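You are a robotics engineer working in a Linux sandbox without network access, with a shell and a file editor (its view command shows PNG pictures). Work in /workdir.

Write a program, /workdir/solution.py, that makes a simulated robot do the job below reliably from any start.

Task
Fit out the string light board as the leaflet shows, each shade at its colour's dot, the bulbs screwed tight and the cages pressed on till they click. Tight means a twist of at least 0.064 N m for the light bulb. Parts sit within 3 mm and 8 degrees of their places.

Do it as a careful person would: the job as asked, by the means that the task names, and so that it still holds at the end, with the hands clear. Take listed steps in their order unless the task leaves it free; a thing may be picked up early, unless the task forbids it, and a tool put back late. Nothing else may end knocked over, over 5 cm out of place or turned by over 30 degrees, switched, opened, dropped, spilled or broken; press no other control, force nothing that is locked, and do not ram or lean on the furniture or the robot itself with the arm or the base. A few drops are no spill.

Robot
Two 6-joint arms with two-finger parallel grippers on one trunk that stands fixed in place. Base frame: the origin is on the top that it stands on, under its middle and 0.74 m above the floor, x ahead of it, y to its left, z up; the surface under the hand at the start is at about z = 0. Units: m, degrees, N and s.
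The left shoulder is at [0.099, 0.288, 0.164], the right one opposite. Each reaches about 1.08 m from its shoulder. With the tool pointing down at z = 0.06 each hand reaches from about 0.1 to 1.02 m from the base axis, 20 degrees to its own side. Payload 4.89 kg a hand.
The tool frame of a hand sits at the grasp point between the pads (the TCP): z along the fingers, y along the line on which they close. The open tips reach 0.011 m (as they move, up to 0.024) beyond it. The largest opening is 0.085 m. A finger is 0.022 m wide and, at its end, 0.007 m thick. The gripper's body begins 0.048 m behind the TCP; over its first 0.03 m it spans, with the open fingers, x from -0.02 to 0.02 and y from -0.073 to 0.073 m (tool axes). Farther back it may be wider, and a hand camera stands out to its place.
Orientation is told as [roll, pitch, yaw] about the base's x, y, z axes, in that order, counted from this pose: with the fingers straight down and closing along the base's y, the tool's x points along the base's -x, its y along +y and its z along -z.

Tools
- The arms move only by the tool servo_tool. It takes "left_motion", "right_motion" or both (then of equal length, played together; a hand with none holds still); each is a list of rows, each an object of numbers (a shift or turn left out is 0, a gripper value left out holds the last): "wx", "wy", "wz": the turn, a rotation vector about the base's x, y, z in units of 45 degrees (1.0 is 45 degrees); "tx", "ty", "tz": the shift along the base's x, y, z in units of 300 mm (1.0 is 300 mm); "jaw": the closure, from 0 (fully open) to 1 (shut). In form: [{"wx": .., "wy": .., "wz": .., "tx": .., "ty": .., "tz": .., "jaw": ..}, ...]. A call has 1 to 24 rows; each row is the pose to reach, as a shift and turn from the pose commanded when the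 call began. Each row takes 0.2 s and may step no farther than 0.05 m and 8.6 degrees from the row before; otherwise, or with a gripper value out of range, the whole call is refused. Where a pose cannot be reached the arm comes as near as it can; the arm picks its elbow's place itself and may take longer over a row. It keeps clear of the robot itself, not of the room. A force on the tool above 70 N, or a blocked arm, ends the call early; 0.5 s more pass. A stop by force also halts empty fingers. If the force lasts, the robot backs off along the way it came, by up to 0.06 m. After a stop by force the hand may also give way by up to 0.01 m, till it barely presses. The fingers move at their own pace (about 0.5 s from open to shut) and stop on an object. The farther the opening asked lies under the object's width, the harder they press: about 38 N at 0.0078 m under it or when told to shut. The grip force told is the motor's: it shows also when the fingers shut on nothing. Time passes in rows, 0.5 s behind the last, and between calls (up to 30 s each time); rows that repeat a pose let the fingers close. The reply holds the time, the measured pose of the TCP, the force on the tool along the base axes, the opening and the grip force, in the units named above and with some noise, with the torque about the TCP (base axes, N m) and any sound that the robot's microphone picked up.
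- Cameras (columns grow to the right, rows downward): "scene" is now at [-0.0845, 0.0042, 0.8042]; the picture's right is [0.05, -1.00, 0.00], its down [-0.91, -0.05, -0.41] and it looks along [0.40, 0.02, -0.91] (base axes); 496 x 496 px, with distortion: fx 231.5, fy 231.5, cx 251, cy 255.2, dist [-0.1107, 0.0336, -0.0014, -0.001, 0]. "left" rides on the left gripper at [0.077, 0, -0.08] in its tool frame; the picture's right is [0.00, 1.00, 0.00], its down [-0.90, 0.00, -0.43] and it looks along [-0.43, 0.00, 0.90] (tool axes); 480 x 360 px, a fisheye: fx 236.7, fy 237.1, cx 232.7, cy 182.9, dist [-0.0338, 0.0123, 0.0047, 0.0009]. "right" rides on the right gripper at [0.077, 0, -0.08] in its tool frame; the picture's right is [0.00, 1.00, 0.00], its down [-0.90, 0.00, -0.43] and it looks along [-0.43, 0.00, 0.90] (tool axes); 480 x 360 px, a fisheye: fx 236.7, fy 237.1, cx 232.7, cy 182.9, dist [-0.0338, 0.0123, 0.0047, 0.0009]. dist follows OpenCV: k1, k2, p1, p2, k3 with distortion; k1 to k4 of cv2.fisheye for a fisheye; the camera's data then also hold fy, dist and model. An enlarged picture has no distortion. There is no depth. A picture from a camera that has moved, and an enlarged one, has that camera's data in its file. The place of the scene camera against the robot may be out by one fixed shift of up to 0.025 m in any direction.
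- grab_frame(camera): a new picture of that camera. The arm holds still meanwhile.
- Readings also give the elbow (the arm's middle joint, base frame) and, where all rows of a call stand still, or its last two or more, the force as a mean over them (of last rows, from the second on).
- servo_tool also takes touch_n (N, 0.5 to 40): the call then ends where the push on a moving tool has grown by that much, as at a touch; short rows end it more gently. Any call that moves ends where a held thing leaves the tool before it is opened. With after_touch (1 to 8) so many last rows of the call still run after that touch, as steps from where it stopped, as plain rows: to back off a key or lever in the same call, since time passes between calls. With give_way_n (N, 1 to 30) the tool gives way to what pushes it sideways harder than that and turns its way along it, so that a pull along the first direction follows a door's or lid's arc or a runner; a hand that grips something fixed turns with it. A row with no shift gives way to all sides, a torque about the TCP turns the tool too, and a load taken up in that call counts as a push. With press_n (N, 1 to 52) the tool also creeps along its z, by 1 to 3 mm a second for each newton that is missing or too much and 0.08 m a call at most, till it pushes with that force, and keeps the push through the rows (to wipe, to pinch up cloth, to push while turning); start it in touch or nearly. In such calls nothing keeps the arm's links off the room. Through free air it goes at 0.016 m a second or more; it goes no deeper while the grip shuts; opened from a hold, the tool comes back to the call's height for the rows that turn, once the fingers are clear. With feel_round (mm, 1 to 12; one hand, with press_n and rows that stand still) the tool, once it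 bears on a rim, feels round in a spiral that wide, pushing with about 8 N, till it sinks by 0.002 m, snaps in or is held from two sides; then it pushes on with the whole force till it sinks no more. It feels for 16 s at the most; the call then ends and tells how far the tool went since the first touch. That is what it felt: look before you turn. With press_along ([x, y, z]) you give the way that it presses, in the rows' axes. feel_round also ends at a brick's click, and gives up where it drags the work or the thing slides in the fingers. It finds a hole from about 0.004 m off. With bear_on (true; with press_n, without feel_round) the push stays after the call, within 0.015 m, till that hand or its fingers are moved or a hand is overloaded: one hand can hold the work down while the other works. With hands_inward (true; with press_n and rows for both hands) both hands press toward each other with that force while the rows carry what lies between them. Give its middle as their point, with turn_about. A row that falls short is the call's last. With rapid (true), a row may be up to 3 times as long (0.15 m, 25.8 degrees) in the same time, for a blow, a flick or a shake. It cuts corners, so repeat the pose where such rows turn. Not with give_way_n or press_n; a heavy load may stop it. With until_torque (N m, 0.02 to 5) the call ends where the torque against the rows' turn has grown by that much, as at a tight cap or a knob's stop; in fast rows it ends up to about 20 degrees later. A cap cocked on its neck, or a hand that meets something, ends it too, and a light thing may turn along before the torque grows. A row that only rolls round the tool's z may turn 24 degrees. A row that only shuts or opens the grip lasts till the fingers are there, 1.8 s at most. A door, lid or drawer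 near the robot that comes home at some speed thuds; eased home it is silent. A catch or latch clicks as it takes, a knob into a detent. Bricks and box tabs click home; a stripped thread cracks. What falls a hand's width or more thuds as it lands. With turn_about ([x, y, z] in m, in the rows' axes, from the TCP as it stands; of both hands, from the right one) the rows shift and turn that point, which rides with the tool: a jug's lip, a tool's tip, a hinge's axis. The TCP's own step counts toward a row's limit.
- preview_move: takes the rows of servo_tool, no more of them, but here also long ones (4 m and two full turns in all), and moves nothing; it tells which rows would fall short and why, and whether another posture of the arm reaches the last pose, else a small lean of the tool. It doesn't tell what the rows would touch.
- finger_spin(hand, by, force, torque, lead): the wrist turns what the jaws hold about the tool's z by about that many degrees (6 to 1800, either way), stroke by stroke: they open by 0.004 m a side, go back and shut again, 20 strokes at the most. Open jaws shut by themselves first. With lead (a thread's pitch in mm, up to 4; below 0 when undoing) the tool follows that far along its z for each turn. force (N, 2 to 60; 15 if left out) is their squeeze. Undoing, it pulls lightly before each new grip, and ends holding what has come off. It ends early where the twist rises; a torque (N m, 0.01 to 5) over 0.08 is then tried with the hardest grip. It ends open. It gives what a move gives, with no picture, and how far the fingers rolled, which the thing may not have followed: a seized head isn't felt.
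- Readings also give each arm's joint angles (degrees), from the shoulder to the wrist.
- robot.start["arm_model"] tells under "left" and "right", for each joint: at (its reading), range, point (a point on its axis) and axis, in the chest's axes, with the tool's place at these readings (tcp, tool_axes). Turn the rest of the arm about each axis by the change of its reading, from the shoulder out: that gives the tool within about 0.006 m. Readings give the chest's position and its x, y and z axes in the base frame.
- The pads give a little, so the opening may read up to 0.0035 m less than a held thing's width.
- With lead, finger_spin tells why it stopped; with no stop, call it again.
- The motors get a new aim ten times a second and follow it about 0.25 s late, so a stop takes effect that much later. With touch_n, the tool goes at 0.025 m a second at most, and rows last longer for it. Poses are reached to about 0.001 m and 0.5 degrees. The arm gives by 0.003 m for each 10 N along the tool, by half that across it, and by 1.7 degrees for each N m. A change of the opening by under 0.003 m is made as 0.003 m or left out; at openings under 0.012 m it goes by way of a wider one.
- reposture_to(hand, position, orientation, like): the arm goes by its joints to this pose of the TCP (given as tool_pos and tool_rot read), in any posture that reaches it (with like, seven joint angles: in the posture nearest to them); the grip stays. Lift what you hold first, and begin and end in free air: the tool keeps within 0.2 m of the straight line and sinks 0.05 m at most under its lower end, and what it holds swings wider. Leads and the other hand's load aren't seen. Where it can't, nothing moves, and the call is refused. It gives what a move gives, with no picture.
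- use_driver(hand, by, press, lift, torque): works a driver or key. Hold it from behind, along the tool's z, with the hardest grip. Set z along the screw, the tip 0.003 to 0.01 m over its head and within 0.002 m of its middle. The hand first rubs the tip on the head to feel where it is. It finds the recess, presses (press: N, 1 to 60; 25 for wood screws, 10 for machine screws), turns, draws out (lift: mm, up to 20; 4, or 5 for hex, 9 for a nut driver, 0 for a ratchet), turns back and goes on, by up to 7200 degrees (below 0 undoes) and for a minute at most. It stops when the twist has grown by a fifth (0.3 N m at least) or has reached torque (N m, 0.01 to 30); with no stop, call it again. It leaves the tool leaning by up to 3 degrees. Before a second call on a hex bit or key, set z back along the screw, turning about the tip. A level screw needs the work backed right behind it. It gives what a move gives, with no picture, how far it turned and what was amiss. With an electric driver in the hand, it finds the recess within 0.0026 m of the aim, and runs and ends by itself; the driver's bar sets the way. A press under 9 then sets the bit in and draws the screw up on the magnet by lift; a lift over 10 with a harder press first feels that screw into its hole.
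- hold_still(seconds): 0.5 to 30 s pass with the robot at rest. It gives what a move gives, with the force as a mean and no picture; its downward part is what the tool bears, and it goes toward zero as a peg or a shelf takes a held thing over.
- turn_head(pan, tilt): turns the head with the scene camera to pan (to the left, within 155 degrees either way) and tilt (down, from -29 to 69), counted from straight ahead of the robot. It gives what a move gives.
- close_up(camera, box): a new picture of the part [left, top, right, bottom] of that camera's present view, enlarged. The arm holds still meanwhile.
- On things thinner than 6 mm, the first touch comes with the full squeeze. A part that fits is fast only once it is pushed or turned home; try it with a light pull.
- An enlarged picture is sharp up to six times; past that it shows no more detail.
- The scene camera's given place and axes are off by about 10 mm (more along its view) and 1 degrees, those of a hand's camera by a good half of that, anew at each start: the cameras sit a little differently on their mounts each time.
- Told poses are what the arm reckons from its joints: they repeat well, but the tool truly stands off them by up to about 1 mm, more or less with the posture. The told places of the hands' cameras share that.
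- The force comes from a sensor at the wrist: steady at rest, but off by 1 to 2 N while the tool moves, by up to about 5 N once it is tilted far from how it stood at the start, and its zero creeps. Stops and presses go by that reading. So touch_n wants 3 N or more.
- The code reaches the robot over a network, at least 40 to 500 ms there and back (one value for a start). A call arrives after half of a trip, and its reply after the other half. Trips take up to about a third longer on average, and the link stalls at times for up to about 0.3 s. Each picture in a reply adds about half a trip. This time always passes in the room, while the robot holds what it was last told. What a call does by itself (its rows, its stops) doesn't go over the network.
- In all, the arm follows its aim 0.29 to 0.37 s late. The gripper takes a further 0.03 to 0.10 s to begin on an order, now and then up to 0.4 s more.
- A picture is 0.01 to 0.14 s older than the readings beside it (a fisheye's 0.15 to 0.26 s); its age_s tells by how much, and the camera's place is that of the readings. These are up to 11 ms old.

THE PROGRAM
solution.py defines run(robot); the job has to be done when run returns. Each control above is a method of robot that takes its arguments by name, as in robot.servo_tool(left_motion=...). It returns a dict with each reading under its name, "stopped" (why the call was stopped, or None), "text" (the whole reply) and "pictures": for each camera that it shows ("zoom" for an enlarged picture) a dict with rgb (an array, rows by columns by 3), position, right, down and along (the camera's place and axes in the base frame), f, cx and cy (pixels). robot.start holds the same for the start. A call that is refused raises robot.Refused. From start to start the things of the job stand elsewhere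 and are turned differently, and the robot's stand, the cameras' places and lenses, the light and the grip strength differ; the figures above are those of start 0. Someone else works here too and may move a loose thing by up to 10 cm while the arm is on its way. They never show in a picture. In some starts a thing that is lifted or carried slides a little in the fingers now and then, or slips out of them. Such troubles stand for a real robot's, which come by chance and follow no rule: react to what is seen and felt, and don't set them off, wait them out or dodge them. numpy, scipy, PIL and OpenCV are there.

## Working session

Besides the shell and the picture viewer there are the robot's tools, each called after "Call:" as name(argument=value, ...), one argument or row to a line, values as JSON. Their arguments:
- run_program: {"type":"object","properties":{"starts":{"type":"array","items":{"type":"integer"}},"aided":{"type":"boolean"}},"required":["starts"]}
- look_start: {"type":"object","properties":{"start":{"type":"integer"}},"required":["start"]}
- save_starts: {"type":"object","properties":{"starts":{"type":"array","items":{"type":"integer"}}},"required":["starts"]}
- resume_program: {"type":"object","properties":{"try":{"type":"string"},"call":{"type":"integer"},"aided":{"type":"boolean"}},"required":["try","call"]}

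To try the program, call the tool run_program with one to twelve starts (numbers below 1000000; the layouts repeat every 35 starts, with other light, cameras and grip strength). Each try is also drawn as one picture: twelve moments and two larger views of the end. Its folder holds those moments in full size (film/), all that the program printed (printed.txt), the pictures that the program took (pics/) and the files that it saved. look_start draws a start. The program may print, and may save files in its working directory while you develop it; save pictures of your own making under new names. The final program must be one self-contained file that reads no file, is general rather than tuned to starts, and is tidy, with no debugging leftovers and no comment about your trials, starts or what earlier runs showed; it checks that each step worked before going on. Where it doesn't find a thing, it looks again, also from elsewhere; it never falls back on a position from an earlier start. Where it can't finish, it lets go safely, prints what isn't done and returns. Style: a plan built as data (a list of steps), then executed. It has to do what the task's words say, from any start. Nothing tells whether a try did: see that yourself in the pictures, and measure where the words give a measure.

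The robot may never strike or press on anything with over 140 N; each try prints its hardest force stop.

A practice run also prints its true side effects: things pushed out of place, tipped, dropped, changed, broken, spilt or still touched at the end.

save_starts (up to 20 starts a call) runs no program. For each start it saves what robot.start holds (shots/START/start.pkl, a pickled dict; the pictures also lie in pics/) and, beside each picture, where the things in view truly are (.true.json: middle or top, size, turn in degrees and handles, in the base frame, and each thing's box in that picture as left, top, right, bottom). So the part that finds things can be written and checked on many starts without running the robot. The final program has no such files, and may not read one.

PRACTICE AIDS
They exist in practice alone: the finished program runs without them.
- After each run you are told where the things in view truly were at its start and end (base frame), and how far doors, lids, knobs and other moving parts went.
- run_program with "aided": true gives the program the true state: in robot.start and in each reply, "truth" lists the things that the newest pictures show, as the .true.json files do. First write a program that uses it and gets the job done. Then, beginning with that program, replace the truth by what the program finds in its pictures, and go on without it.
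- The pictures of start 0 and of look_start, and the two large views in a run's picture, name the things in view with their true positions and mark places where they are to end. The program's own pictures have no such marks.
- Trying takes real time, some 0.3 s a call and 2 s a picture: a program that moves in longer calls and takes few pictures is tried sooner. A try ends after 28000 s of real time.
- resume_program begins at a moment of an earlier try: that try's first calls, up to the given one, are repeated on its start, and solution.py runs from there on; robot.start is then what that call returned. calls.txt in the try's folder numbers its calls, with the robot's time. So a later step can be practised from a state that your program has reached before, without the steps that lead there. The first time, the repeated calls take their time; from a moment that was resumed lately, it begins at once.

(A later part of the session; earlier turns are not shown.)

```bash
cd /workdir && cat src/e_rig.py src/f_bench.py
```

```text
# ---------------------------------------------------------------- moving the hands

ROOM_MARGIN = 0.014    # kept from things on the way
BODY_MARGIN = 0.012    # kept from the robot itself
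FULL_OPENING = 0.085


class Hand:
    """A hand's readings, what it was last told, and what it holds."""

    def __init__(self, name, side, start):
        self.name, self.arm = name, Arm(side)
        self.read(start)
        self.aim = self.pose
        self.opening = min(self.width, FULL_OPENING)
        self.camera = Camera(start["pictures"][name], self.pose)
        self.load = None     # the shape of the part in the fingers
        self.grasp = None    # that part's pose in the tool frame

    def read(self, reply):
        self.pose = shift(*reply[self.name + "_tool_pos"])
        self.pose[:3, :3] = Rotation.from_euler("xyz", reply[self.name + "_tool_rot"], degrees=True).as_matrix()
        self.pose = self.pose @ turn(y=180)
        self.width = reply[self.name + "_grip_width"]
        self.squeeze = reply[self.name + "_gripper_force"]
        self.twist = reply[self.name + "_wrist_torque"][2]

    def holds(self):
        return self.squeeze > 0.8 and self.width > 0.01

    def balls(self):
        """The gripper and its load as balls in the tool frame."""
        load = [] if self.load is None else [moved_balls(self.grasp, self.load.balls)]
        return np.concatenate([gripper_balls(self.opening)] + load)

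    def body(self, pose=None):
        """The arm and the gripper as two sets of balls in the base frame."""
        pose = self.aim if pose is None else pose
        return self.arm.posture(pose[None])[2][0], moved_balls(pose, gripper_balls(self.opening))


def thin_out(poses, step, degrees=8.0):
    """As few of the poses as keep each row's shift and turn within the limits."""
    kept, last = [], poses[0]
    for before, pose in zip(poses, poses[1:]):
        if not near(last, pose, step, degrees):
            kept.append(before)
            last = before
    return kept + [poses[-1]]


def ways_between(arm, start, goal):
    """Ways to try, the lowest first; each leg comes with how fast the room must widen from the way's ends."""
    yield [(arm.leg(start, goal), 0.3)]
    for height in (0.10, 0.125, 0.15, 0.18, 0.22, 0.27, 0.33, 0.40):
        a, b = raised(start, height), raised(goal, height)
        rise, sink = (arm.leg(start, a), 0), (arm.leg(b, goal), 0)
        for swing in (False, True):
            yield [rise, (arm.leg(a, b, swing), 0.3), sink]
        for x in (0.34, 0.24):
            via = hand_pose((x, (a[1, 3] + b[1, 3]) / 2, (a[2, 3] + b[2, 3]) / 2))
            yield [rise, (arm.leg(a, via), 0.3), (arm.leg(via, b), 0.3), sink]


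class Rig:
    """The robot: plans clear ways for the hands and sends the rows."""

    def __init__(self, robot):
        self.robot = robot
        self.hands = (Hand("left", 1, robot.start), Hand("right", -1, robot.start))
        self.heard = ""

    def other(self, hand):
        return self.hands[hand is self.hands[0]]

    def call(self, tool, **arguments):
        try:
            reply = getattr(self.robot, tool)(**arguments)
        except self.robot.Refused as refusal:
            raise Setback(f"{tool} was refused: {refusal}") from refusal
        if "left_tool_pos" in reply:
            for hand in self.hands:
                hand.read(reply)
        self.heard += " " + str(reply.get("heard") or "")
        return reply

    def clearance(self, hand, poses, solids, balls=None, other_pose=None):
        """For each pose the gaps to the solids and to the robot itself; the latter is -1 where it is out of reach.

        The robot shuns its own arms from some way off, and the gaps are lessened by that much.
        """
        _, able, arm = hand.arm.posture(poses)
        tool = moved_balls(poses, hand.balls() if balls is None else balls)
        moving = np.concatenate([arm[:, 6:], tool], axis=1)
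        other_arm, other_tool = self.other(hand).body(other_pose)
        body = np.minimum.reduce([
            gap_to(moving, HEAD_POST),
            gap_between(np.concatenate([arm[:, 3:], tool], axis=1), other_arm) - 0.03,
            gap_between(arm[:, 3:], other_tool) - 0.03,
            gap_between(tool, other_tool) + 0.006,
            gap_between(np.concatenate([arm[:, -4:], tool], axis=1), arm[:, :Arm.NEAR_BASE]) - 0.022,
            gap_between(moved_balls(poses, PALM_BALLS[-2:]), arm[:, Arm.NEAR_BASE:-6])])
        return gap_to(moving, solids), np.where(able, body, -1.0)

    def route(self, hand, goal, solids, balls=None, other_pose=None):
        """The legs of the lowest clear way from the hand's aim to the goal, or None."""
        start = hand.aim
        ends = np.array(self.clearance(hand, np.stack([start, goal]), solids, balls, other_pose)) - 0.001
        if ends[0, 1] < -0.004 or ends[1, 1] < -0.5:
            return None

        def clear(poses, margins, ramp):
            """Close to its ends, a way need have no more room than they have."""
            for some in (poses[k::3] for k in range(min(3, len(poses)))):
                least = [ends[:, k:k + 1] + ramp * np.linalg.norm(some[:, :3, 3] - end[:3, 3], axis=1)
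                         for k, end in enumerate((start, goal))]
                if (self.clearance(hand, some, solids, balls, other_pose) < np.minimum(np.minimum(*least), margins)).any():
                    return False
            return True

        for margins in np.array([[[ROOM_MARGIN], [BODY_MARGIN]], [[0.005], [0.0]]]):
            for legs in ways_between(hand.arm, start, goal):
                if all(clear(poses, margins, ramp) for poses, ramp in legs):
                    return [poses for poses, _ in legs if not np.allclose(poses[0], poses[-1], atol=1e-4)]
        return None

    def follow(self, hand, poses, opening=None, **options):
        """Takes the hand through the poses, one row each; tells whether a touch or a twist ended the move."""
        poses = list(poses)
        while poses:
            start, aim, rows = hand.aim, hand.aim, []
            while poses and len(rows) < 24 and near(start, aim, np.inf, 150):
                aim = poses.pop(0)
                values = np.r_[turn_between(start, aim) / 45, (aim[:3, 3] - start[:3, 3]) / 0.3]
                rows.append(dict(zip(("wx", "wy", "wz", "tx", "ty", "tz"), map(float, values))))
                if opening is not None:
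                    rows[-1]["jaw"] = float(np.clip(1 - opening / FULL_OPENING, 0, 1))
            stopped = self.call("servo_tool", **{hand.name + "_motion": rows}, **options)["stopped"]
            hand.opening = hand.opening if opening is None else opening
            if not stopped and near(hand.pose, aim, 0.012, 6):
                hand.aim = aim
                continue
            hand.aim = hand.pose
            if stopped and "asked" in stopped:
                return True
            raise Setback(stopped or f"the {hand.name} arm fell short")
        return False

    def slide(self, hand, goal, step=0.015, degrees=8, rest=0, **options):
        """A straight move, with so many rows of rest at its end."""
        count = int(max(np.linalg.norm(goal[:3, 3] - hand.aim[:3, 3]) / step,
                        np.linalg.norm(turn_between(hand.aim, goal)) / degrees)) + 1
        poses = [blend(hand.aim, goal, (k + 1) / count) for k in range(count)]
        touched = self.follow(hand, poses + [goal] * rest, **options)
        if rest:
            hand.aim = hand.pose
        return touched

    def travel(self, hand, goal, solids, opening=None):
        """Brings the hand to the goal by a clear way and lets it come to rest."""
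        if near(hand.aim, goal, 0.002, 1) and opening in (None, hand.opening):
            return
        balls = None if opening is None else gripper_balls(max(opening, hand.opening))
        legs = self.route(hand, goal, solids, balls)
        if legs is None:
            raise Setback(f"no clear way for the {hand.name} hand")
        step = 0.048 if hand.load is None else 0.035
        self.follow(hand, [pose for leg in legs for pose in thin_out(leg, step) + [leg[-1]]] + [goal], opening)
        hand.aim = hand.pose

    def roll(self, hand, degrees, pace=23, lead=0.0, **options):
        """Turns the hand clockwise about its own axis, going ahead by the lead with each full turn."""
        angles = np.linspace(0, degrees, int(abs(degrees) / pace) + 2)[1:]
        return self.follow(hand, [hand.aim @ turn(z=a) @ shift(z=lead * a / 360) for a in angles], **options)

    def grip(self, hand, opening):
        self.follow(hand, [hand.aim] * 3, opening)

    def mean_twist(self, hand):
        """The torque about the upright at the wrist, as the mean of a few readings."""
        readings = [hand.twist]
        for _ in range(3):
            self.call("hold_still", seconds=0.5)
            readings.append(hand.twist)
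        return np.mean(readings)

    def blockers(self, hand):
        """The robot's own parts that may stand in the way of this hand's camera."""
        fingers = np.concatenate([finger_balls(hand.width), PALM_BALLS[:3]])
        return np.concatenate([hand.body(hand.pose)[0][:-6], moved_balls(hand.pose, fingers), *self.other(hand).body()])

    def picture(self, hand, points=None):
        """The hand camera's whole view, or a close-up of the part of it that shows the points."""
        if points is None:
            picture = self.call("grab_frame", camera=hand.name)["pictures"][hand.name]
        else:
            box = hand.camera.box_around(hand.pose, points)
            picture = self.call("close_up", camera=hand.name, box=box)["pictures"]["zoom"]
        return View(picture, hand.camera, hand.pose, self.blockers(hand))


# ---------------------------------------------------------------- what is where

# The height of a part's middle when it has been put on its socket, and of the top that it is lowered over.
SEAT_HEIGHT = {"ring": 0.049, "shade": 0.0617, "bulb": 0.089, "cage": 0.096}
ENTRY_HEIGHT = {"ring": 0.061, "shade": 0.061, "bulb": 0.0705, "cage": 0.117}
TIGHT_HEIGHT = 0.080
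STOCK = {RING: 5, BULB: 5, CAGE: 5, **dict.fromkeys(SHADES.values(), 1)}


@dataclass(eq=False)
class Part:
    shape: Shape
    pose: np.ndarray


class Bench:
    """The things on the table, as they were last seen."""

    def __init__(self):
        self.board = self.tray = self.leaflet = None
        self.loose, self.clutter = [], []
        self.fitted = {}       # (shape, socket): the height of that part's middle
        self.not_there = []    # parts that a close look didn't bear out
        self.stale = True

    def seat(self, socket, height):
        return self.board @ shift(0, SOCKET_Y[socket], height)

    def fitted_parts(self):
        return [Part(shape, self.seat(socket, height)) for (shape, socket), height in self.fitted.items()]

    def loose_parts(self, shape):
        return [part for part in self.loose if part.shape is shape]

    def missing(self, shape):
        return STOCK[shape] - sum(part.shape is shape for part in self.loose + self.fitted_parts())

    def bounds(self):
        return [TABLE, wall_at(NEAREST_WALL if self.leaflet is None else self.leaflet[0, 3] + LEAFLET_TO_WALL)]

    def things(self, but=None):
        """Everything on the table as solids."""
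        if self.leaflet is None:
            return []
        parts = [part.shape.solid(part.pose) for part in self.loose + self.fitted_parts() if part is not but]
        return (placed(self.board, [PLANK, SWITCH_BOX] + SOCKETS) + placed(self.tray, [TRAY])
                + placed(self.leaflet, LEAFLET) + parts + self.clutter)

    def solids(self):
        return self.things() + self.bounds()

    def cover(self):
        """Balls that enclose the sockets and what is fitted on them."""
        return np.concatenate([moved_balls(self.board, SOCKET_COVER)]
                              + [moved_balls(part.pose, part.shape.cover) for part in self.fitted_parts()])

    def find_board(self, views):
        score, board = find_flat(best_views(views, np.array([*TABLE_CENTRE, 0]), 6), BOARD_BLOTS, (0.16, 0.27))
        if score < 0.12:
            raise Setback("the board is not to be seen")
        self.board = board

    def find_fixtures(self, views):
        """Finds the board, then the tray and the leaflet behind it."""
        self.find_board(views)
        behind = best_views(views, self.board[:3, 3] + (0.1, 0, 0), 4)
        self.tray = find_flat(behind, TRAY_BLOTS, (0.11, 0.17), self.board[:2, 3] + (0.13, 0), (0.07, 0.2))[1]
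        self.leaflet = find_flat(behind, LEAFLET_BLOTS, (0.08, 0.26), self.board[:2, 3] + (0.22, 0), (0.12, 0.22))[1]

    def find_loose(self, views, anyhow):
        """Finds all parts that are still to be fitted, and whatever else is about."""
        for view in views:
            view.blockers = np.concatenate([view.blockers, self.cover()])
        ignore = ARM_FEET + HEAD_POST[:1] + placed(self.leaflet, [Solid(shift(0.2), (0.2, 0.212, 0.3), 0)])
        self.loose, self.clutter = [], []
        for shape in STOCK:
            if self.missing(shape):
                found = [(score + self.likelihood(shape, pose), pose)
                         for score, pose in find_parts(views, shape, ignore, anyhow)]
                for score, pose in sorted(found, key=lambda item: -item[0]):
                    others = [part.shape.solid(part.pose) for part in self.loose_parts(shape)]
                    if score > 0.25 and self.missing(shape) and gap_to(moved_balls(pose, shape.balls), others) > -0.008:
                        self.loose.append(Part(shape, pose))
        self.clutter = find_clutter(views, self.things() + self.bounds()[1:] + ignore + HEAD_POST)
        self.stale = False

    def likelihood(self, shape, pose):
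        """What speaks for or against a part being at a pose, apart from its looks."""
        tray = placed(self.tray, [TRAY])
        doubt = 0.15 * sum(part.shape is shape and near(part.pose, pose, 0.025, np.inf) for part in self.not_there)
        if shape is BULB and pose[2, 2] > 0.95:
            return (0.15 if distances(pose[:3, 3] * (1, 1, 0) + 0.013 * UP, tray) < -0.008 else -0.3) - doubt
        sunk = gap_to(moved_balls(pose, shape.balls), tray + placed(self.board, [PLANK])) < -0.007
        return -0.3 * sunk - 0.08 * (0.1 < abs(pose[2, 2]) < 0.95) - doubt


# ---------------------------------------------------------------- ways to take a part

HOVER = 0.065    # how far back from a grasp the hand stops to look
PARKS = [hand_pose((0.12, 0.85, 0.38), 60), hand_pose((0.46, 0.62, 0.38)), hand_pose((-0.16, 0.84, 0.38), 100)]
OFFER_SPOTS = [(0.20, 0, 0.11), (0.23, 0, 0.14), (0.27, 0, 0.17), (0.30, 0, 0.22)]

# grasp: the part's pose in the tool frame; width: the part's there; closed: the opening to ask for.
Hold = namedtuple("Hold", "grasp width closed cost")
Pick = namedtuple("Pick", "merit gap hand part hold tool opening park")


def holds(width, closed, at, depth, tilts, cost=0.0, corner=0.0):
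    """Holds that put the point so far along the part's axis at this depth between the pads.

    A tilt of 0 is from the part's top, one of 90 from its side. With a corner, tilted
    fingers take the part that far off their middle, where their tips reach lowest.
    """
    return [Hold(shift(-corner * np.sign(tilt), 0, depth) @ turn(y=180 - tilt) @ shift(z=-at), width, closed, cost)
            for tilt in {sign * tilt for tilt in tilts for sign in (1, -1)}]


HOLDS = {
    "ring": (holds(0.036, 0.022, -0.0027, 0.0239, [0]) + holds(0.036, 0.022, -0.0027, 0.0239, [15, 30], 0.3, 0.008)
             + holds(0.036, 0.022, 0, 0.012, [90], 0.6)),
    "shade": (holds(0.058, 0.0527, -0.0052, 0.0197, [0]) + holds(0.058, 0.0527, -0.0065, 0.0197, [15, 30], 0.2, 0.008)
              + holds(0.058, 0.0527, 0, 0.005, [90], 0.6) + holds(0.058, 0.0527, 0.0052, 0.0197, [180], 0.6)),
    "bulb": (holds(0.037, 0.033, 0, 0.024, [0]) + holds(0.029, 0.023, -0.019, 0.0075, [75, 90, 105], 0.3)
             + holds(0.029, 0.023, -0.013, 0.015, [180], 0.6)),
    "cage": (holds(0.051, 0.045, 0, 0.022, [0]) + holds(0.051, 0.045, -0.028, 0.004, [75, 90, 105], 0.3)
             + holds(0.051, 0.045, -0.019, 0.004, [90], 0.5) + holds(0.051, 0.045, -0.03, 0.012, [180], 0.6)),
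}


def centred(grasp):
    """A grasp as the closed fingers leave it: midway between them, with the part's axis square to their line."""
    axis = grasp[:3, 2] * (1, 0, 1)
    return frame(grasp[:3, 3] * (1, 0, 1), axis, np.cross((0, 1, 0), axis))


def fit_to_place(hand):
    """Whether the part is held enough from its top to be put on a socket."""
    return angle_between(hand.grasp[:3, 2], -UP) < (36 if hand.load.flat else 15)


def approach(tool, length=HOVER):
    return np.array([tool @ shift(z=-back) for back in np.linspace(0, length, 4)])


def pick_options(bench, hand, part):
    """The ways in which this hand can reach the part, rated by the room that they leave round the gripper."""
    centre = part.pose[:3, 3]
    solids = [solid for solid in bench.things(part) + HEAD_POST + ARM_FEET if distances(centre, [solid]) < 0.2]
    own = frame(centre, part.pose[:3, 2], UP if abs(part.pose[2, 2]) < 0.9 else hand.aim[:3, 0])
    spins = np.array([own @ turn(z=spin) for spin in range(0, 360, 10)])
    in_the_way = distances(centre * (1, 1, 0), placed(bench.board, [PLANK])) < 0
    for hold in HOLDS[part.shape.kind]:
        tools = spins @ inverse(hold.grasp)
        tools = tools[tools[:, 2, 2] < -0.62]
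        if not len(tools):
            continue
        tips = box_corners((-0.011, 0.011), np.array([-1, 1]) * (hold.width / 2 + 0.012), (tip_reach(hold.closed),))
        too_low = np.maximum(0.0013 - carry(tools, tips)[..., 2].min(axis=1), 0) / -tools[:, 2, 2]
        tools[:, :3, 3] -= too_low[:, None] * tools[:, :3, 2]
        merit = (2 * in_the_way - hold.cost - 60 * too_low - 0.006 * angle_between(tools[:, :3, 2], -UP)
                 - 0.0015 * np.linalg.norm(turn_between(hand.aim, tools), axis=1)
                 - 0.4 * max(0, -hand.arm.side * centre[1]) - 0.15 * np.linalg.norm(hand.aim[:3, 3] - centre))
        able = hand.arm.posture(tools)[1] & (too_low < 0.5 * min(part.shape.half_length, part.shape.radius))
        ways = np.array([approach(tool) for tool in tools]).reshape(-1, 4, 4)
        for play, cost in ((0.018, 0), (0.011, 0.15), (0.006, 0.4)):
            gaps = gap_to(moved_balls(ways, gripper_balls(hold.width + play)), solids).reshape(-1, 4)
            gap = gaps.min(axis=1)
            rated = merit - cost + 180 * np.minimum(gap, 0.005) + 20 * np.minimum(gap, 0.02)
            for k in np.flatnonzero(able & (gaps[:, -1] > 0.003)):
                yield Pick(rated[k], gap[k], hand, part, hold, tools[k], hold.width + play, None)


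def choose_pick(rig, bench, parts, hands):
    """The best way to take one of the parts, with a place for the other hand meanwhile."""
    options = sorted((pick for part in parts for hand in hands for pick in pick_options(bench, hand, part)),
                     key=lambda pick: -pick.merit)
    best = None
    for pick in options:
        if best and best.merit >= pick.merit - 0.02:
            break
        hand, other, balls = pick.hand, rig.other(pick.hand), gripper_balls(pick.opening)
        for park in map(other.arm.sided, PARKS):
            room, body = rig.clearance(hand, approach(pick.tool), bench.bounds(), balls, park)
            merit = pick.merit - 30 * max(BODY_MARGIN - body.min(), 0) - 0.02 * (not near(park, other.aim, 0.01, 5))
            if (room.min() > 0 and body.min() > 0.002 and (best is None or merit > best.merit)
                    and rig.route(hand, pick.tool @ shift(z=-HOVER), bench.solids(), balls, park) is not None):
                best = pick._replace(merit=merit, park=park)
    if best is None:
        raise Setback(f"no way to take a {parts[0].shape.kind}")
    return best


def offer_options(giver):
    """Turns of the giving hand that point its part's top at the other hand, both leaning alike; best first."""
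    side, options = giver.arm.side, []
    for lean in (30, 45, 60, 75, 90):
        for swing in (0, -25, 25):
            wanted = (turn(z=swing) @ turn(x=side * lean))[:3, 2]
            for roll in range(0, 360, 15):
                tool = turn(z=swing) @ turn(x=-side * lean) @ hand_pose((0, 0, 0), roll)
                options.append((angle_between((tool @ giver.grasp)[:3, 2], wanted) + 0.3 * abs(swing), tool))
    return [tool for cost, tool in sorted(options, key=lambda item: item[0]) if cost < 40]


def choose_offer(rig, bench, giver, opening):
    """Where the giver is to hold its part, and where the other hand then takes it from the top."""
    taker, solids, options = rig.other(giver), bench.solids(), offer_options(giver)
    top = inverse(HOLDS[giver.load.kind][0].grasp)
    for spot in OFFER_SPOTS:
        for tool in options:
            offer = shift(*(spot - (tool @ giver.grasp)[:3, 3])) @ tool
            room, body = rig.clearance(giver, approach(offer), solids)
            if room.min() < ROOM_MARGIN or body.min() < BODY_MARGIN:
                continue
            takes = [offer @ giver.grasp @ turn(z=spin) @ top for spin in range(0, 360, 30)]
            ways = np.concatenate([approach(take) for take in takes])
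            room, body = rig.clearance(taker, ways, solids, gripper_balls(opening), offer)
            gaps = np.minimum(room - 0.003, body).reshape(-1, 4).min(axis=1)
            if gaps.max() > 0.011 and rig.route(giver, offer, solids) is not None:
                return offer, takes[gaps.argmax()]
    raise Setback("no way to pass the part to the other hand")
```

```bash
cd /workdir && cat src/g_job.py
```

```text
# ---------------------------------------------------------------- the work

# Where the left hand looks from; the right one does the same, mirrored.
SURVEY = [hand_pose(*view) for view in (
    ((0.32, 0.60, 0.32), 0, 25), ((0.42, 0.42, 0.34), 0, 15), ((0.52, 0.26, 0.36), 0, 15),
    ((0.42, 0.12, 0.34), 0, 15), ((0.28, 0.12, 0.28), 0, 25), ((0.33, 0.33, 0.28), 0, 30))]
FURTHER_SURVEY = [hand_pose(*view) for view in (
    ((0.48, 0.50, 0.32), 0, 0), ((0.38, 0.22, 0.24), -60, 20), ((0.36, 0.0, 0.24), -60, 20),
    ((0.20, 0.0, 0.24), -90, 20), ((0.20, -0.2, 0.28), -90, 0), ((0.24, 0.68, 0.28), 90, 20))]
CALIBRATION = [hand_pose((0, 0, 0.25)), shift(0, 0, 0.14) @ turn(x=25) @ hand_pose((0, 0, 0)),
               hand_pose((-0.04, 0, 0.14), 0, -25)] + [hand_pose((-0.07, 0.04, 0.15), yaw) for yaw in (60, 0, -60, -120, -170)]

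THREAD_LEAD = 0.003
FIRST_TURN = 150      # degrees by which a bulb is started in its thread
STROKE = 320          # degrees that the wrist turns with one grip
BINDING_TURN = 110    # degrees before its end from where a bulb is turned gently
TIGHT_TWIST = 0.10    # N m, well over the 0.064 asked for
ATTEMPTS = 6

Step = namedtuple("Step", "action shape socket")


class Job:
    """The steps of the work. Each raises Setback if it didn't work, and can then be run again."""

    def __init__(self, robot):
        self.rig, self.bench = Rig(robot), Bench()
        self.hand = self.rig.hands[0]    # the hand at work
        self.calibrated = set()
        self.lowered = None              # the step whose part went down on its socket and hasn't been seen since

    def move(self, hand, goal, opening=None):
        self.rig.travel(hand, goal, self.bench.solids(), opening)

    def make_way(self, hand, goal=None):
        """Has the other hand parked, and so that this one can get to the goal."""
        other, solids = self.rig.other(hand), self.bench.solids()
        for park in sorted(map(other.arm.sided, PARKS), key=lambda park: not near(park, other.aim, 0.01, 5)):
            if self.rig.route(other, park, solids) is not None and (
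                    goal is None or self.rig.route(hand, goal, solids, other_pose=park) is not None):
                return self.move(other, park)
        raise Setback(f"the {other.name} arm can't make way")

    # ------------------------------------------------ looking

    def look_from(self, hand, poses):
        """Whole views from those of the poses that the hand can get to."""
        self.make_way(hand)
        self.hand, views = hand, []
        for pose in poses:
            if self.rig.route(hand, pose, self.bench.solids(), gripper_balls(FULL_OPENING)) is not None:
                self.move(hand, pose, FULL_OPENING)
                views.append(self.rig.picture(hand))
        return views

    def look_round(self, poses):
        hands = (self.hand, self.rig.other(self.hand))
        return [view for hand in hands for view in self.look_from(hand, map(hand.arm.sided, poses))]

    def survey(self):
        """Finds everything on the table afresh; looks from other places too if something is missing."""
        bench = self.bench
        views = self.look_round(SURVEY)
        try:
            bench.find_fixtures(views)
        except Setback:
            bench.find_fixtures(self.look_round(FURTHER_SURVEY))
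        for hand in (self.hand, self.rig.other(self.hand)):
            if hand not in self.calibrated:
                self.calibrate(hand)
        bench.find_loose(views, anyhow=False)
        if bench.not_there[1:] or any(map(bench.missing, STOCK)):
            bench.find_loose(views + self.look_round(FURTHER_SURVEY), anyhow=True)

    def calibrate(self, hand):
        board = self.bench.board
        views = self.look_from(hand, [board @ hand.arm.sided(pose) for pose in CALIBRATION])
        agreed = 0
        if len(views) > 5:
            board, _ = calibrate(views, [match([view], BOARD_BLOTS[1:], [board], 0.016, (0.06, 0.18), 0.0015)[0][1]
                                         for view in views])
            board, agreed = calibrate(views, [board] * len(views))
        if agreed < 0.55:
            hand.camera.correction = np.eye(4)
            raise Setback(f"the {hand.name} camera's views of the dots don't agree")
        self.bench.board = board
        self.calibrated.add(hand)

    def sight_part(self, hand, part):
        """A close look at a loose part and its neighbours."""
        reach = (part.shape.size + 0.02) * np.concatenate([np.eye(3), -np.eye(3)])
        view = self.rig.picture(hand, part.pose[:3, 3] + reach)
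        pose = locate(view, part.shape, part.pose)
        if pose is None:
            self.bench.not_there.append(part)
            self.bench.stale = True
            raise Setback(f"the {part.shape.kind} is not where it was seen")
        part.pose = pose
        for other in self.bench.loose:
            if other is not part and near(other.pose, pose, 0.1, np.inf):
                seen, support = fit([view], other.shape.outline, other.pose, (0.005, 0.005, 0.001, 1, 1, 8))
                other.pose = seen if support > 1.3 * other.shape.plain else other.pose

    def sight_socket(self, hand, socket, points):
        """A close-up of the points and the dots round a socket, from which the board's pose is renewed."""
        bench, middle = self.bench, np.clip(socket, 1, 3)
        dots = carry(bench.board, box_corners((DOT_X - 0.012,), SOCKET_Y[[middle - 1, middle + 1]] + (0.012, -0.012), (DOT_Z,)))
        view = self.rig.picture(hand, np.concatenate([dots, points]))
        board, support = fit_board([view], bench.board)
        if support < 0.45:
            self.move(hand, bench.board @ hand_pose((0, 0, 0.26)))
            whole = self.rig.picture(hand)
            bench.find_board([whole])
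            bench.board = fit_board([whole], bench.board)[0]
            raise Setback("the board is not where it was seen")
        bench.board = board
        return view

    def sight_load(self, hand, view):
        """Renews where the held part is in the fingers."""
        guesses = [hand.pose @ shift(z=slid) @ shift(*hand.grasp[:3, 3]) @ turn(y=pivot) @ shift(*-hand.grasp[:3, 3]) @ hand.grasp
                   for pivot in (0, 12, -12, 24, -24) for slid in (0, 0.006, -0.006, 0.012)]
        shape, axes = HELD_RING if hand.load is RING else hand.load, hand.pose[:3, :3]
        pose, support = best_fit([view], shape, guesses, (0.004, 0.0005, 0.004, 2, 8, 2), axes)
        if support < shape.plain:
            self.put_down(hand)
            raise Setback("the part is not in the fingers as it was taken")
        if abs(dot(pose[:3, 3] - guesses[0][:3, 3], axes[:, 2])) < 0.0015 and angle_between(pose[:3, 2], guesses[0][:3, 2]) < 3:
            pose = fit([view], shape.outline, guesses[0], (0.004, 0.0005, 0.0003, 0.3, 0.5, 0.3), axes, 0.003)[0]
        hand.grasp = inverse(hand.pose) @ pose

    def inspect(self, step, height):
        """A close-up of the place over the step's socket where its part is to be."""
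        hand, bench, shape = self.hand, self.bench, step.shape
        self.move(hand, bench.seat(step.socket, SEAT_HEIGHT[shape.kind] + shape.half_length) @ hand_pose((0, 0, 0.05)))
        return self.sight_socket(hand, step.socket, carry(bench.seat(step.socket, height), shape.balls[:, :3] * 1.5))

    def sits(self, step, height):
        """Looks whether the step's part is on its socket at this height; gives its pose as seen, too."""
        view, seat = self.inspect(step, height), self.bench.seat(step.socket, height)
        guesses = [seat @ shift(z=high) @ turn(*tilt) for high in (0, 0.008, 0.016)
                   for tilt in ((0, 0), (0, 25), (0, -25), (20, 0), (-20, 0))]
        pose, support = best_fit([view], step.shape, guesses, (0.001, 0.001, 0.006, 8, 8, 8))
        if support < 0.8 * step.shape.plain:
            return False, None
        return near(frame(pose[:3, 3], pose[:3, 2], seat[:3, 0]), seat, 0.0035, 9), pose

    def take_stock(self, step):
        """Notes whether the part that was lowered is fitted, lies loose on its socket or is gone."""
        height = SEAT_HEIGHT[step.shape.kind]
        seated, pose = self.sits(step, height)
        self.lowered = None
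        if seated:
            self.bench.fitted[step.shape, step.socket] = height
        elif pose is not None:
            self.bench.loose.append(Part(step.shape, pose))
        else:
            self.bench.stale = True
        return seated

    # ------------------------------------------------ handling

    def close_on(self, hand, shape, hold, tool):
        """Goes in to a grasp and closes the fingers; lets go again if they don't find the part's width."""
        rig, opening = self.rig, hand.opening
        rig.slide(hand, tool @ shift(z=-min(HOVER, np.linalg.norm(hand.aim[:3, 3] - tool[:3, 3]))))
        if rig.slide(hand, tool, 0.045, touch_n=6):
            if not near(hand.pose, tool, 0.004, 5):
                tips = carry(hand.pose, box_corners((0,), (opening / 2 + 0.004, -opening / 2 - 0.004), (tip_reach(opening),)))
                self.bench.clutter += [Solid(shift(*tip), (0, 0, 0.001), 0.002) for tip in tips]
                raise Setback("the fingers met something on the way in")
            rig.slide(hand, hand.aim @ shift(z=tip_reach(opening) - tip_reach(hold.closed) - 0.0015))
        rig.grip(hand, hold.closed)
        if not (hand.holds() and (shape is RING or -0.005 < hand.width - hold.width < 0.003)):
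            rig.grip(hand, opening)
            raise Setback(f"the fingers didn't find the {shape.kind}")

    def fetch(self, shape):
        """Takes a loose part of this shape and lifts it."""
        rig, bench = self.rig, self.bench
        if bench.stale or not bench.loose_parts(shape):
            self.survey()
        if not bench.loose_parts(shape):
            raise Setback(f"no {shape.kind} is to be seen")
        pick = choose_pick(rig, bench, bench.loose_parts(shape), rig.hands)
        hand = self.hand = pick.hand
        for _ in range(4):
            self.move(rig.other(hand), pick.park)
            self.move(hand, pick.tool @ shift(z=-HOVER), pick.opening)
            self.sight_part(hand, pick.part)
            pick = choose_pick(rig, bench, [pick.part], [hand])
            if near(hand.aim, pick.tool @ shift(z=-HOVER), 0.012, 16) and near(rig.other(hand).aim, pick.park, 0.01, 5):
                break
        else:
            raise Setback(f"the {shape.kind} seems to lie differently at each look")
        if pick.gap < -0.007:
            raise Setback(f"no room for the fingers round the {shape.kind}")
        rig.follow(hand, [hand.aim], pick.opening)
        self.close_on(hand, shape, pick.hold, pick.tool)
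        hand.load, hand.grasp = shape, centred(inverse(hand.pose) @ pick.part.pose)
        rig.slide(hand, hand.aim @ shift(z=-0.045), 0.015)
        bench.loose.remove(pick.part)

    def hand_over(self):
        """Passes the part to the other hand, which takes it from the top."""
        rig, giver, taker = self.rig, self.hand, self.rig.other(self.hand)
        shape, hold = giver.load, HOLDS[giver.load.kind][0]
        self.make_way(giver)
        offer, take = choose_offer(rig, self.bench, giver, hold.width + 0.018)
        self.move(giver, offer)
        rig.travel(taker, take @ shift(z=-HOVER), self.bench.solids() + [shape.solid(offer @ giver.grasp)], hold.width + 0.018)
        self.sight_load(giver, rig.picture(taker, carry(giver.pose @ giver.grasp, shape.balls[:, :3] * 2)))
        part = giver.pose @ giver.grasp
        self.close_on(taker, shape, hold, frame(part[:3, 3], part[:3, 2], -take[:3, 0]) @ inverse(hold.grasp))
        taker.load, taker.grasp, self.hand = shape, centred(inverse(taker.pose) @ part), taker
        self.let_go(giver, 0.06)

    def let_go(self, hand, back=0.03):
        hand.load = None
        self.rig.grip(hand, min(hand.width + 0.014, FULL_OPENING))
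        self.rig.slide(hand, hand.aim @ shift(z=-back), 0.02)

    def put_down(self, hand):
        """Lays what the hand may hold on the freest spot before the board."""
        self.bench.stale = True
        if hand.holds():
            spots = grid((0.21, 0), (0.06, 0.16), 0.02, 0.02).reshape(-1, 3)
            spot = spots[distances(spots, self.bench.things() + HEAD_POST).argmax()]
            self.make_way(hand)
            self.move(hand, hand_pose((*spot[:2], 0.11)))
            self.rig.slide(hand, hand_pose((*spot[:2], 0.026)), 0.045, touch_n=4)
        self.let_go(hand)

    def over_socket(self, step, height):
        """The pose of the hand that holds its part upright over the socket at this height."""
        grasp = self.hand.grasp
        return self.bench.seat(step.socket, height) @ inverse(frame(grasp[:3, 3], grasp[:3, 2], (-1, 0, 0)))

    # ------------------------------------------------ the steps

    def put_on(self, step):
        """Puts a part on its socket; a bulb is also started in its thread."""
        rig, shape = self.rig, step.shape
        if self.hand.load is None:
            if self.lowered == step and self.take_stock(step):
                return
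            self.fetch(shape)
        entry, height = ENTRY_HEIGHT[shape.kind] + shape.half_length + 0.008, SEAT_HEIGHT[shape.kind]
        for _ in range(4):
            if not fit_to_place(self.hand):
                self.hand_over()
            hand = self.hand
            self.make_way(hand, self.over_socket(step, entry))
            self.move(hand, self.over_socket(step, entry))
            self.sight_load(hand, self.sight_socket(hand, step.socket, carry(hand.pose @ hand.grasp, shape.balls[:, :3] * 1.6)))
            if fit_to_place(hand) and near(hand.pose, self.over_socket(step, entry), 0.004, 4):
                break
        else:
            raise Setback(f"the {shape.kind} doesn't stay put in the fingers")
        rig.slide(hand, self.over_socket(step, entry - 0.004))
        self.lowered, rig.heard = step, ""
        if shape is RING:
            self.ease_ring(hand, step)
        else:
            rig.slide(hand, self.over_socket(step, height - 0.003), 0.045, touch_n=4)
            if (hand.pose @ hand.grasp)[2, 3] > height + 0.003:
                raise Setback(f"the {shape.kind} caught on the way down")
        hand.load = None
        if shape is BULB:
            self.start_thread(hand, step)
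        self.let_go(hand)
        if not self.take_stock(step):
            raise Setback(f"the {shape.kind} doesn't sit on its socket")

    def ease_ring(self, hand, step):
        """Lets the squashed ring grow round on top of the neck, and leads it down."""
        on_neck, seated = (self.over_socket(step, z) for z in (0.0652, SEAT_HEIGHT["ring"] + 0.001))
        self.rig.slide(hand, on_neck)
        hand.load = None
        self.rig.grip(hand, 0.034)
        self.rig.slide(hand, seated, 0.003, touch_n=4)

    def start_thread(self, hand, step):
        """Turns the bulb a first bit about the socket's own axis."""
        axis = self.bench.seat(step.socket, 0)
        angles = np.arange(7.5, min(hand.arm.clockwise_room(hand.aim), FIRST_TURN), 7.5)
        screws = [axis @ turn(z=-angle) @ shift(z=-THREAD_LEAD * angle / 360) @ inverse(axis) for angle in angles]
        self.rig.follow(hand, [screw @ hand.aim for screw in screws], until_torque=0.08)

    def tighten(self, step):
        """Screws a started bulb in, stroke by stroke, till the twist shows it tight."""
        rig, hand, bench, hold, key = self.rig, self.hand, self.bench, HOLDS["bulb"][0], (BULB, step.socket)
        bench.fitted[key] = min(bench.fitted[key], SEAT_HEIGHT["bulb"] - THREAD_LEAD * FIRST_TURN / 360)

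        def wound_back():
            tool = bench.seat(step.socket, max(bench.fitted[key], TIGHT_HEIGHT)) @ inverse(hold.grasp)
            return tool @ turn(z=hand.arm.clockwise_room(tool) - STROKE)

        self.inspect(step, bench.fitted[key])
        self.move(hand, wound_back() @ shift(z=-0.05), hold.width + 0.012)
        slack = rig.mean_twist(hand)
        for _ in range(6):
            self.close_on(hand, BULB, hold, wound_back())
            if self.stroke(hand, key, slack):
                break
            rig.grip(hand, hold.width + 0.012)
            rig.roll(hand, hand.arm.clockwise_room(hand.aim) - STROKE)
        else:
            raise Setback("the bulb turns without getting tight")
        self.let_go(hand)
        if not self.sits(step, TIGHT_HEIGHT)[0]:
            raise Setback("the bulb is tight, but not down in its socket")
        bench.fitted[key] = TIGHT_HEIGHT

    def stroke(self, hand, key, slack):
        """Turns the held bulb till it is tight or the wrist is at its end, gently where it may bind."""
        fitted, twist = self.bench.fitted, 0.0
        while twist < TIGHT_TWIST and (room := hand.arm.clockwise_room(hand.aim)) > 13:
            free = (fitted[key] - TIGHT_HEIGHT) / THREAD_LEAD * 360 - BINDING_TURN
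            size = 3 if twist > 0.035 else np.clip(free, 12, room)
            self.rig.roll(hand, size, 23 if size > 12 else 6.5, THREAD_LEAD, until_torque=0.06)
            fitted[key] -= THREAD_LEAD * (room - hand.arm.clockwise_room(hand.aim)) / 360
            twist = (self.rig.mean_twist(hand) if hand.twist - slack > 0.08 else hand.twist) - slack
        return twist >= TIGHT_TWIST

    def press(self, step):
        """Presses a cage home with the tips of the shut fingers."""
        rig, hand = self.rig, self.hand
        top = self.bench.seat(step.socket, SEAT_HEIGHT["cage"] + CAGE.half_length) @ hand_pose((0, 0, tip_reach(0)))
        for force in (20, 30):
            self.move(hand, top @ shift(z=-0.018), 0.002)
            rig.slide(hand, top @ shift(z=-0.003))
            rig.slide(hand, top @ shift(z=0.016), 0.002, touch_n=force)
            rig.slide(hand, top @ shift(z=-0.018), rest=1)
            if "snap" in rig.heard or "click" in rig.heard:
                return
        raise Setback("the cage didn't click")

    # ------------------------------------------------ running a plan

    def rise(self):
        for hand in self.rig.hands:
            self.rig.slide(hand, raised(hand.aim, 0.36), 0.045)

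    def recover(self):
        """After a setback: frees the hands that hold nothing, and draws the working hand back."""
        for hand in (self.rig.other(self.hand), self.hand):
            if hand.load is not None and not hand.holds():
                hand.load, self.bench.stale = None, True
            if hand.load is None and hand.holds():
                self.rig.grip(hand, min(hand.width + 0.014, FULL_OPENING))
            if hand.aim[2, 3] < 0.24:
                self.rig.slide(hand, hand.aim @ shift(z=-0.05), rest=2)

    def attempt(self, action, *arguments):
        """Runs an action, and again after each setback; tells whether it worked in the end."""
        for count in range(ATTEMPTS):
            try:
                if count:
                    self.recover()
                action(self, *arguments)
                return True
            except Setback as setback:
                print(f"{action.__name__}: {setback}")
        return False

    def stand_clear(self):
        if self.hand.load is not None:
            self.put_down(self.hand)
        for hand in (self.hand, self.rig.other(self.hand)):
            self.make_way(hand)


PLAN = (
    [Step(Job.put_on, RING, socket) for socket in range(5)]
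    + [Step(Job.put_on, SHADES[colour], socket) for socket, colour in enumerate(COLOURS)]
    + [Step(action, BULB, socket) for socket in range(5) for action in (Job.put_on, Job.tighten)]
    + [Step(action, CAGE, socket) for socket in range(5) for action in (Job.put_on, Job.press)]
)


def run(robot):
    job = Job(robot)
    ready = job.attempt(Job.rise) and job.attempt(Job.survey)
    undone = []
    for step in PLAN:
        if not ready or any(step.socket == earlier.socket for earlier in undone):
            undone.append(step)
        elif not job.attempt(step.action, step):
            undone.append(step)
            job.attempt(Job.stand_clear)
    job.attempt(Job.stand_clear)
    for step in undone:
        print(f"Not done: {step.action.__name__} the {step.shape.kind} at the {COLOURS[step.socket]} dot")
    if not undone:
        print("The board is fitted out.")
```

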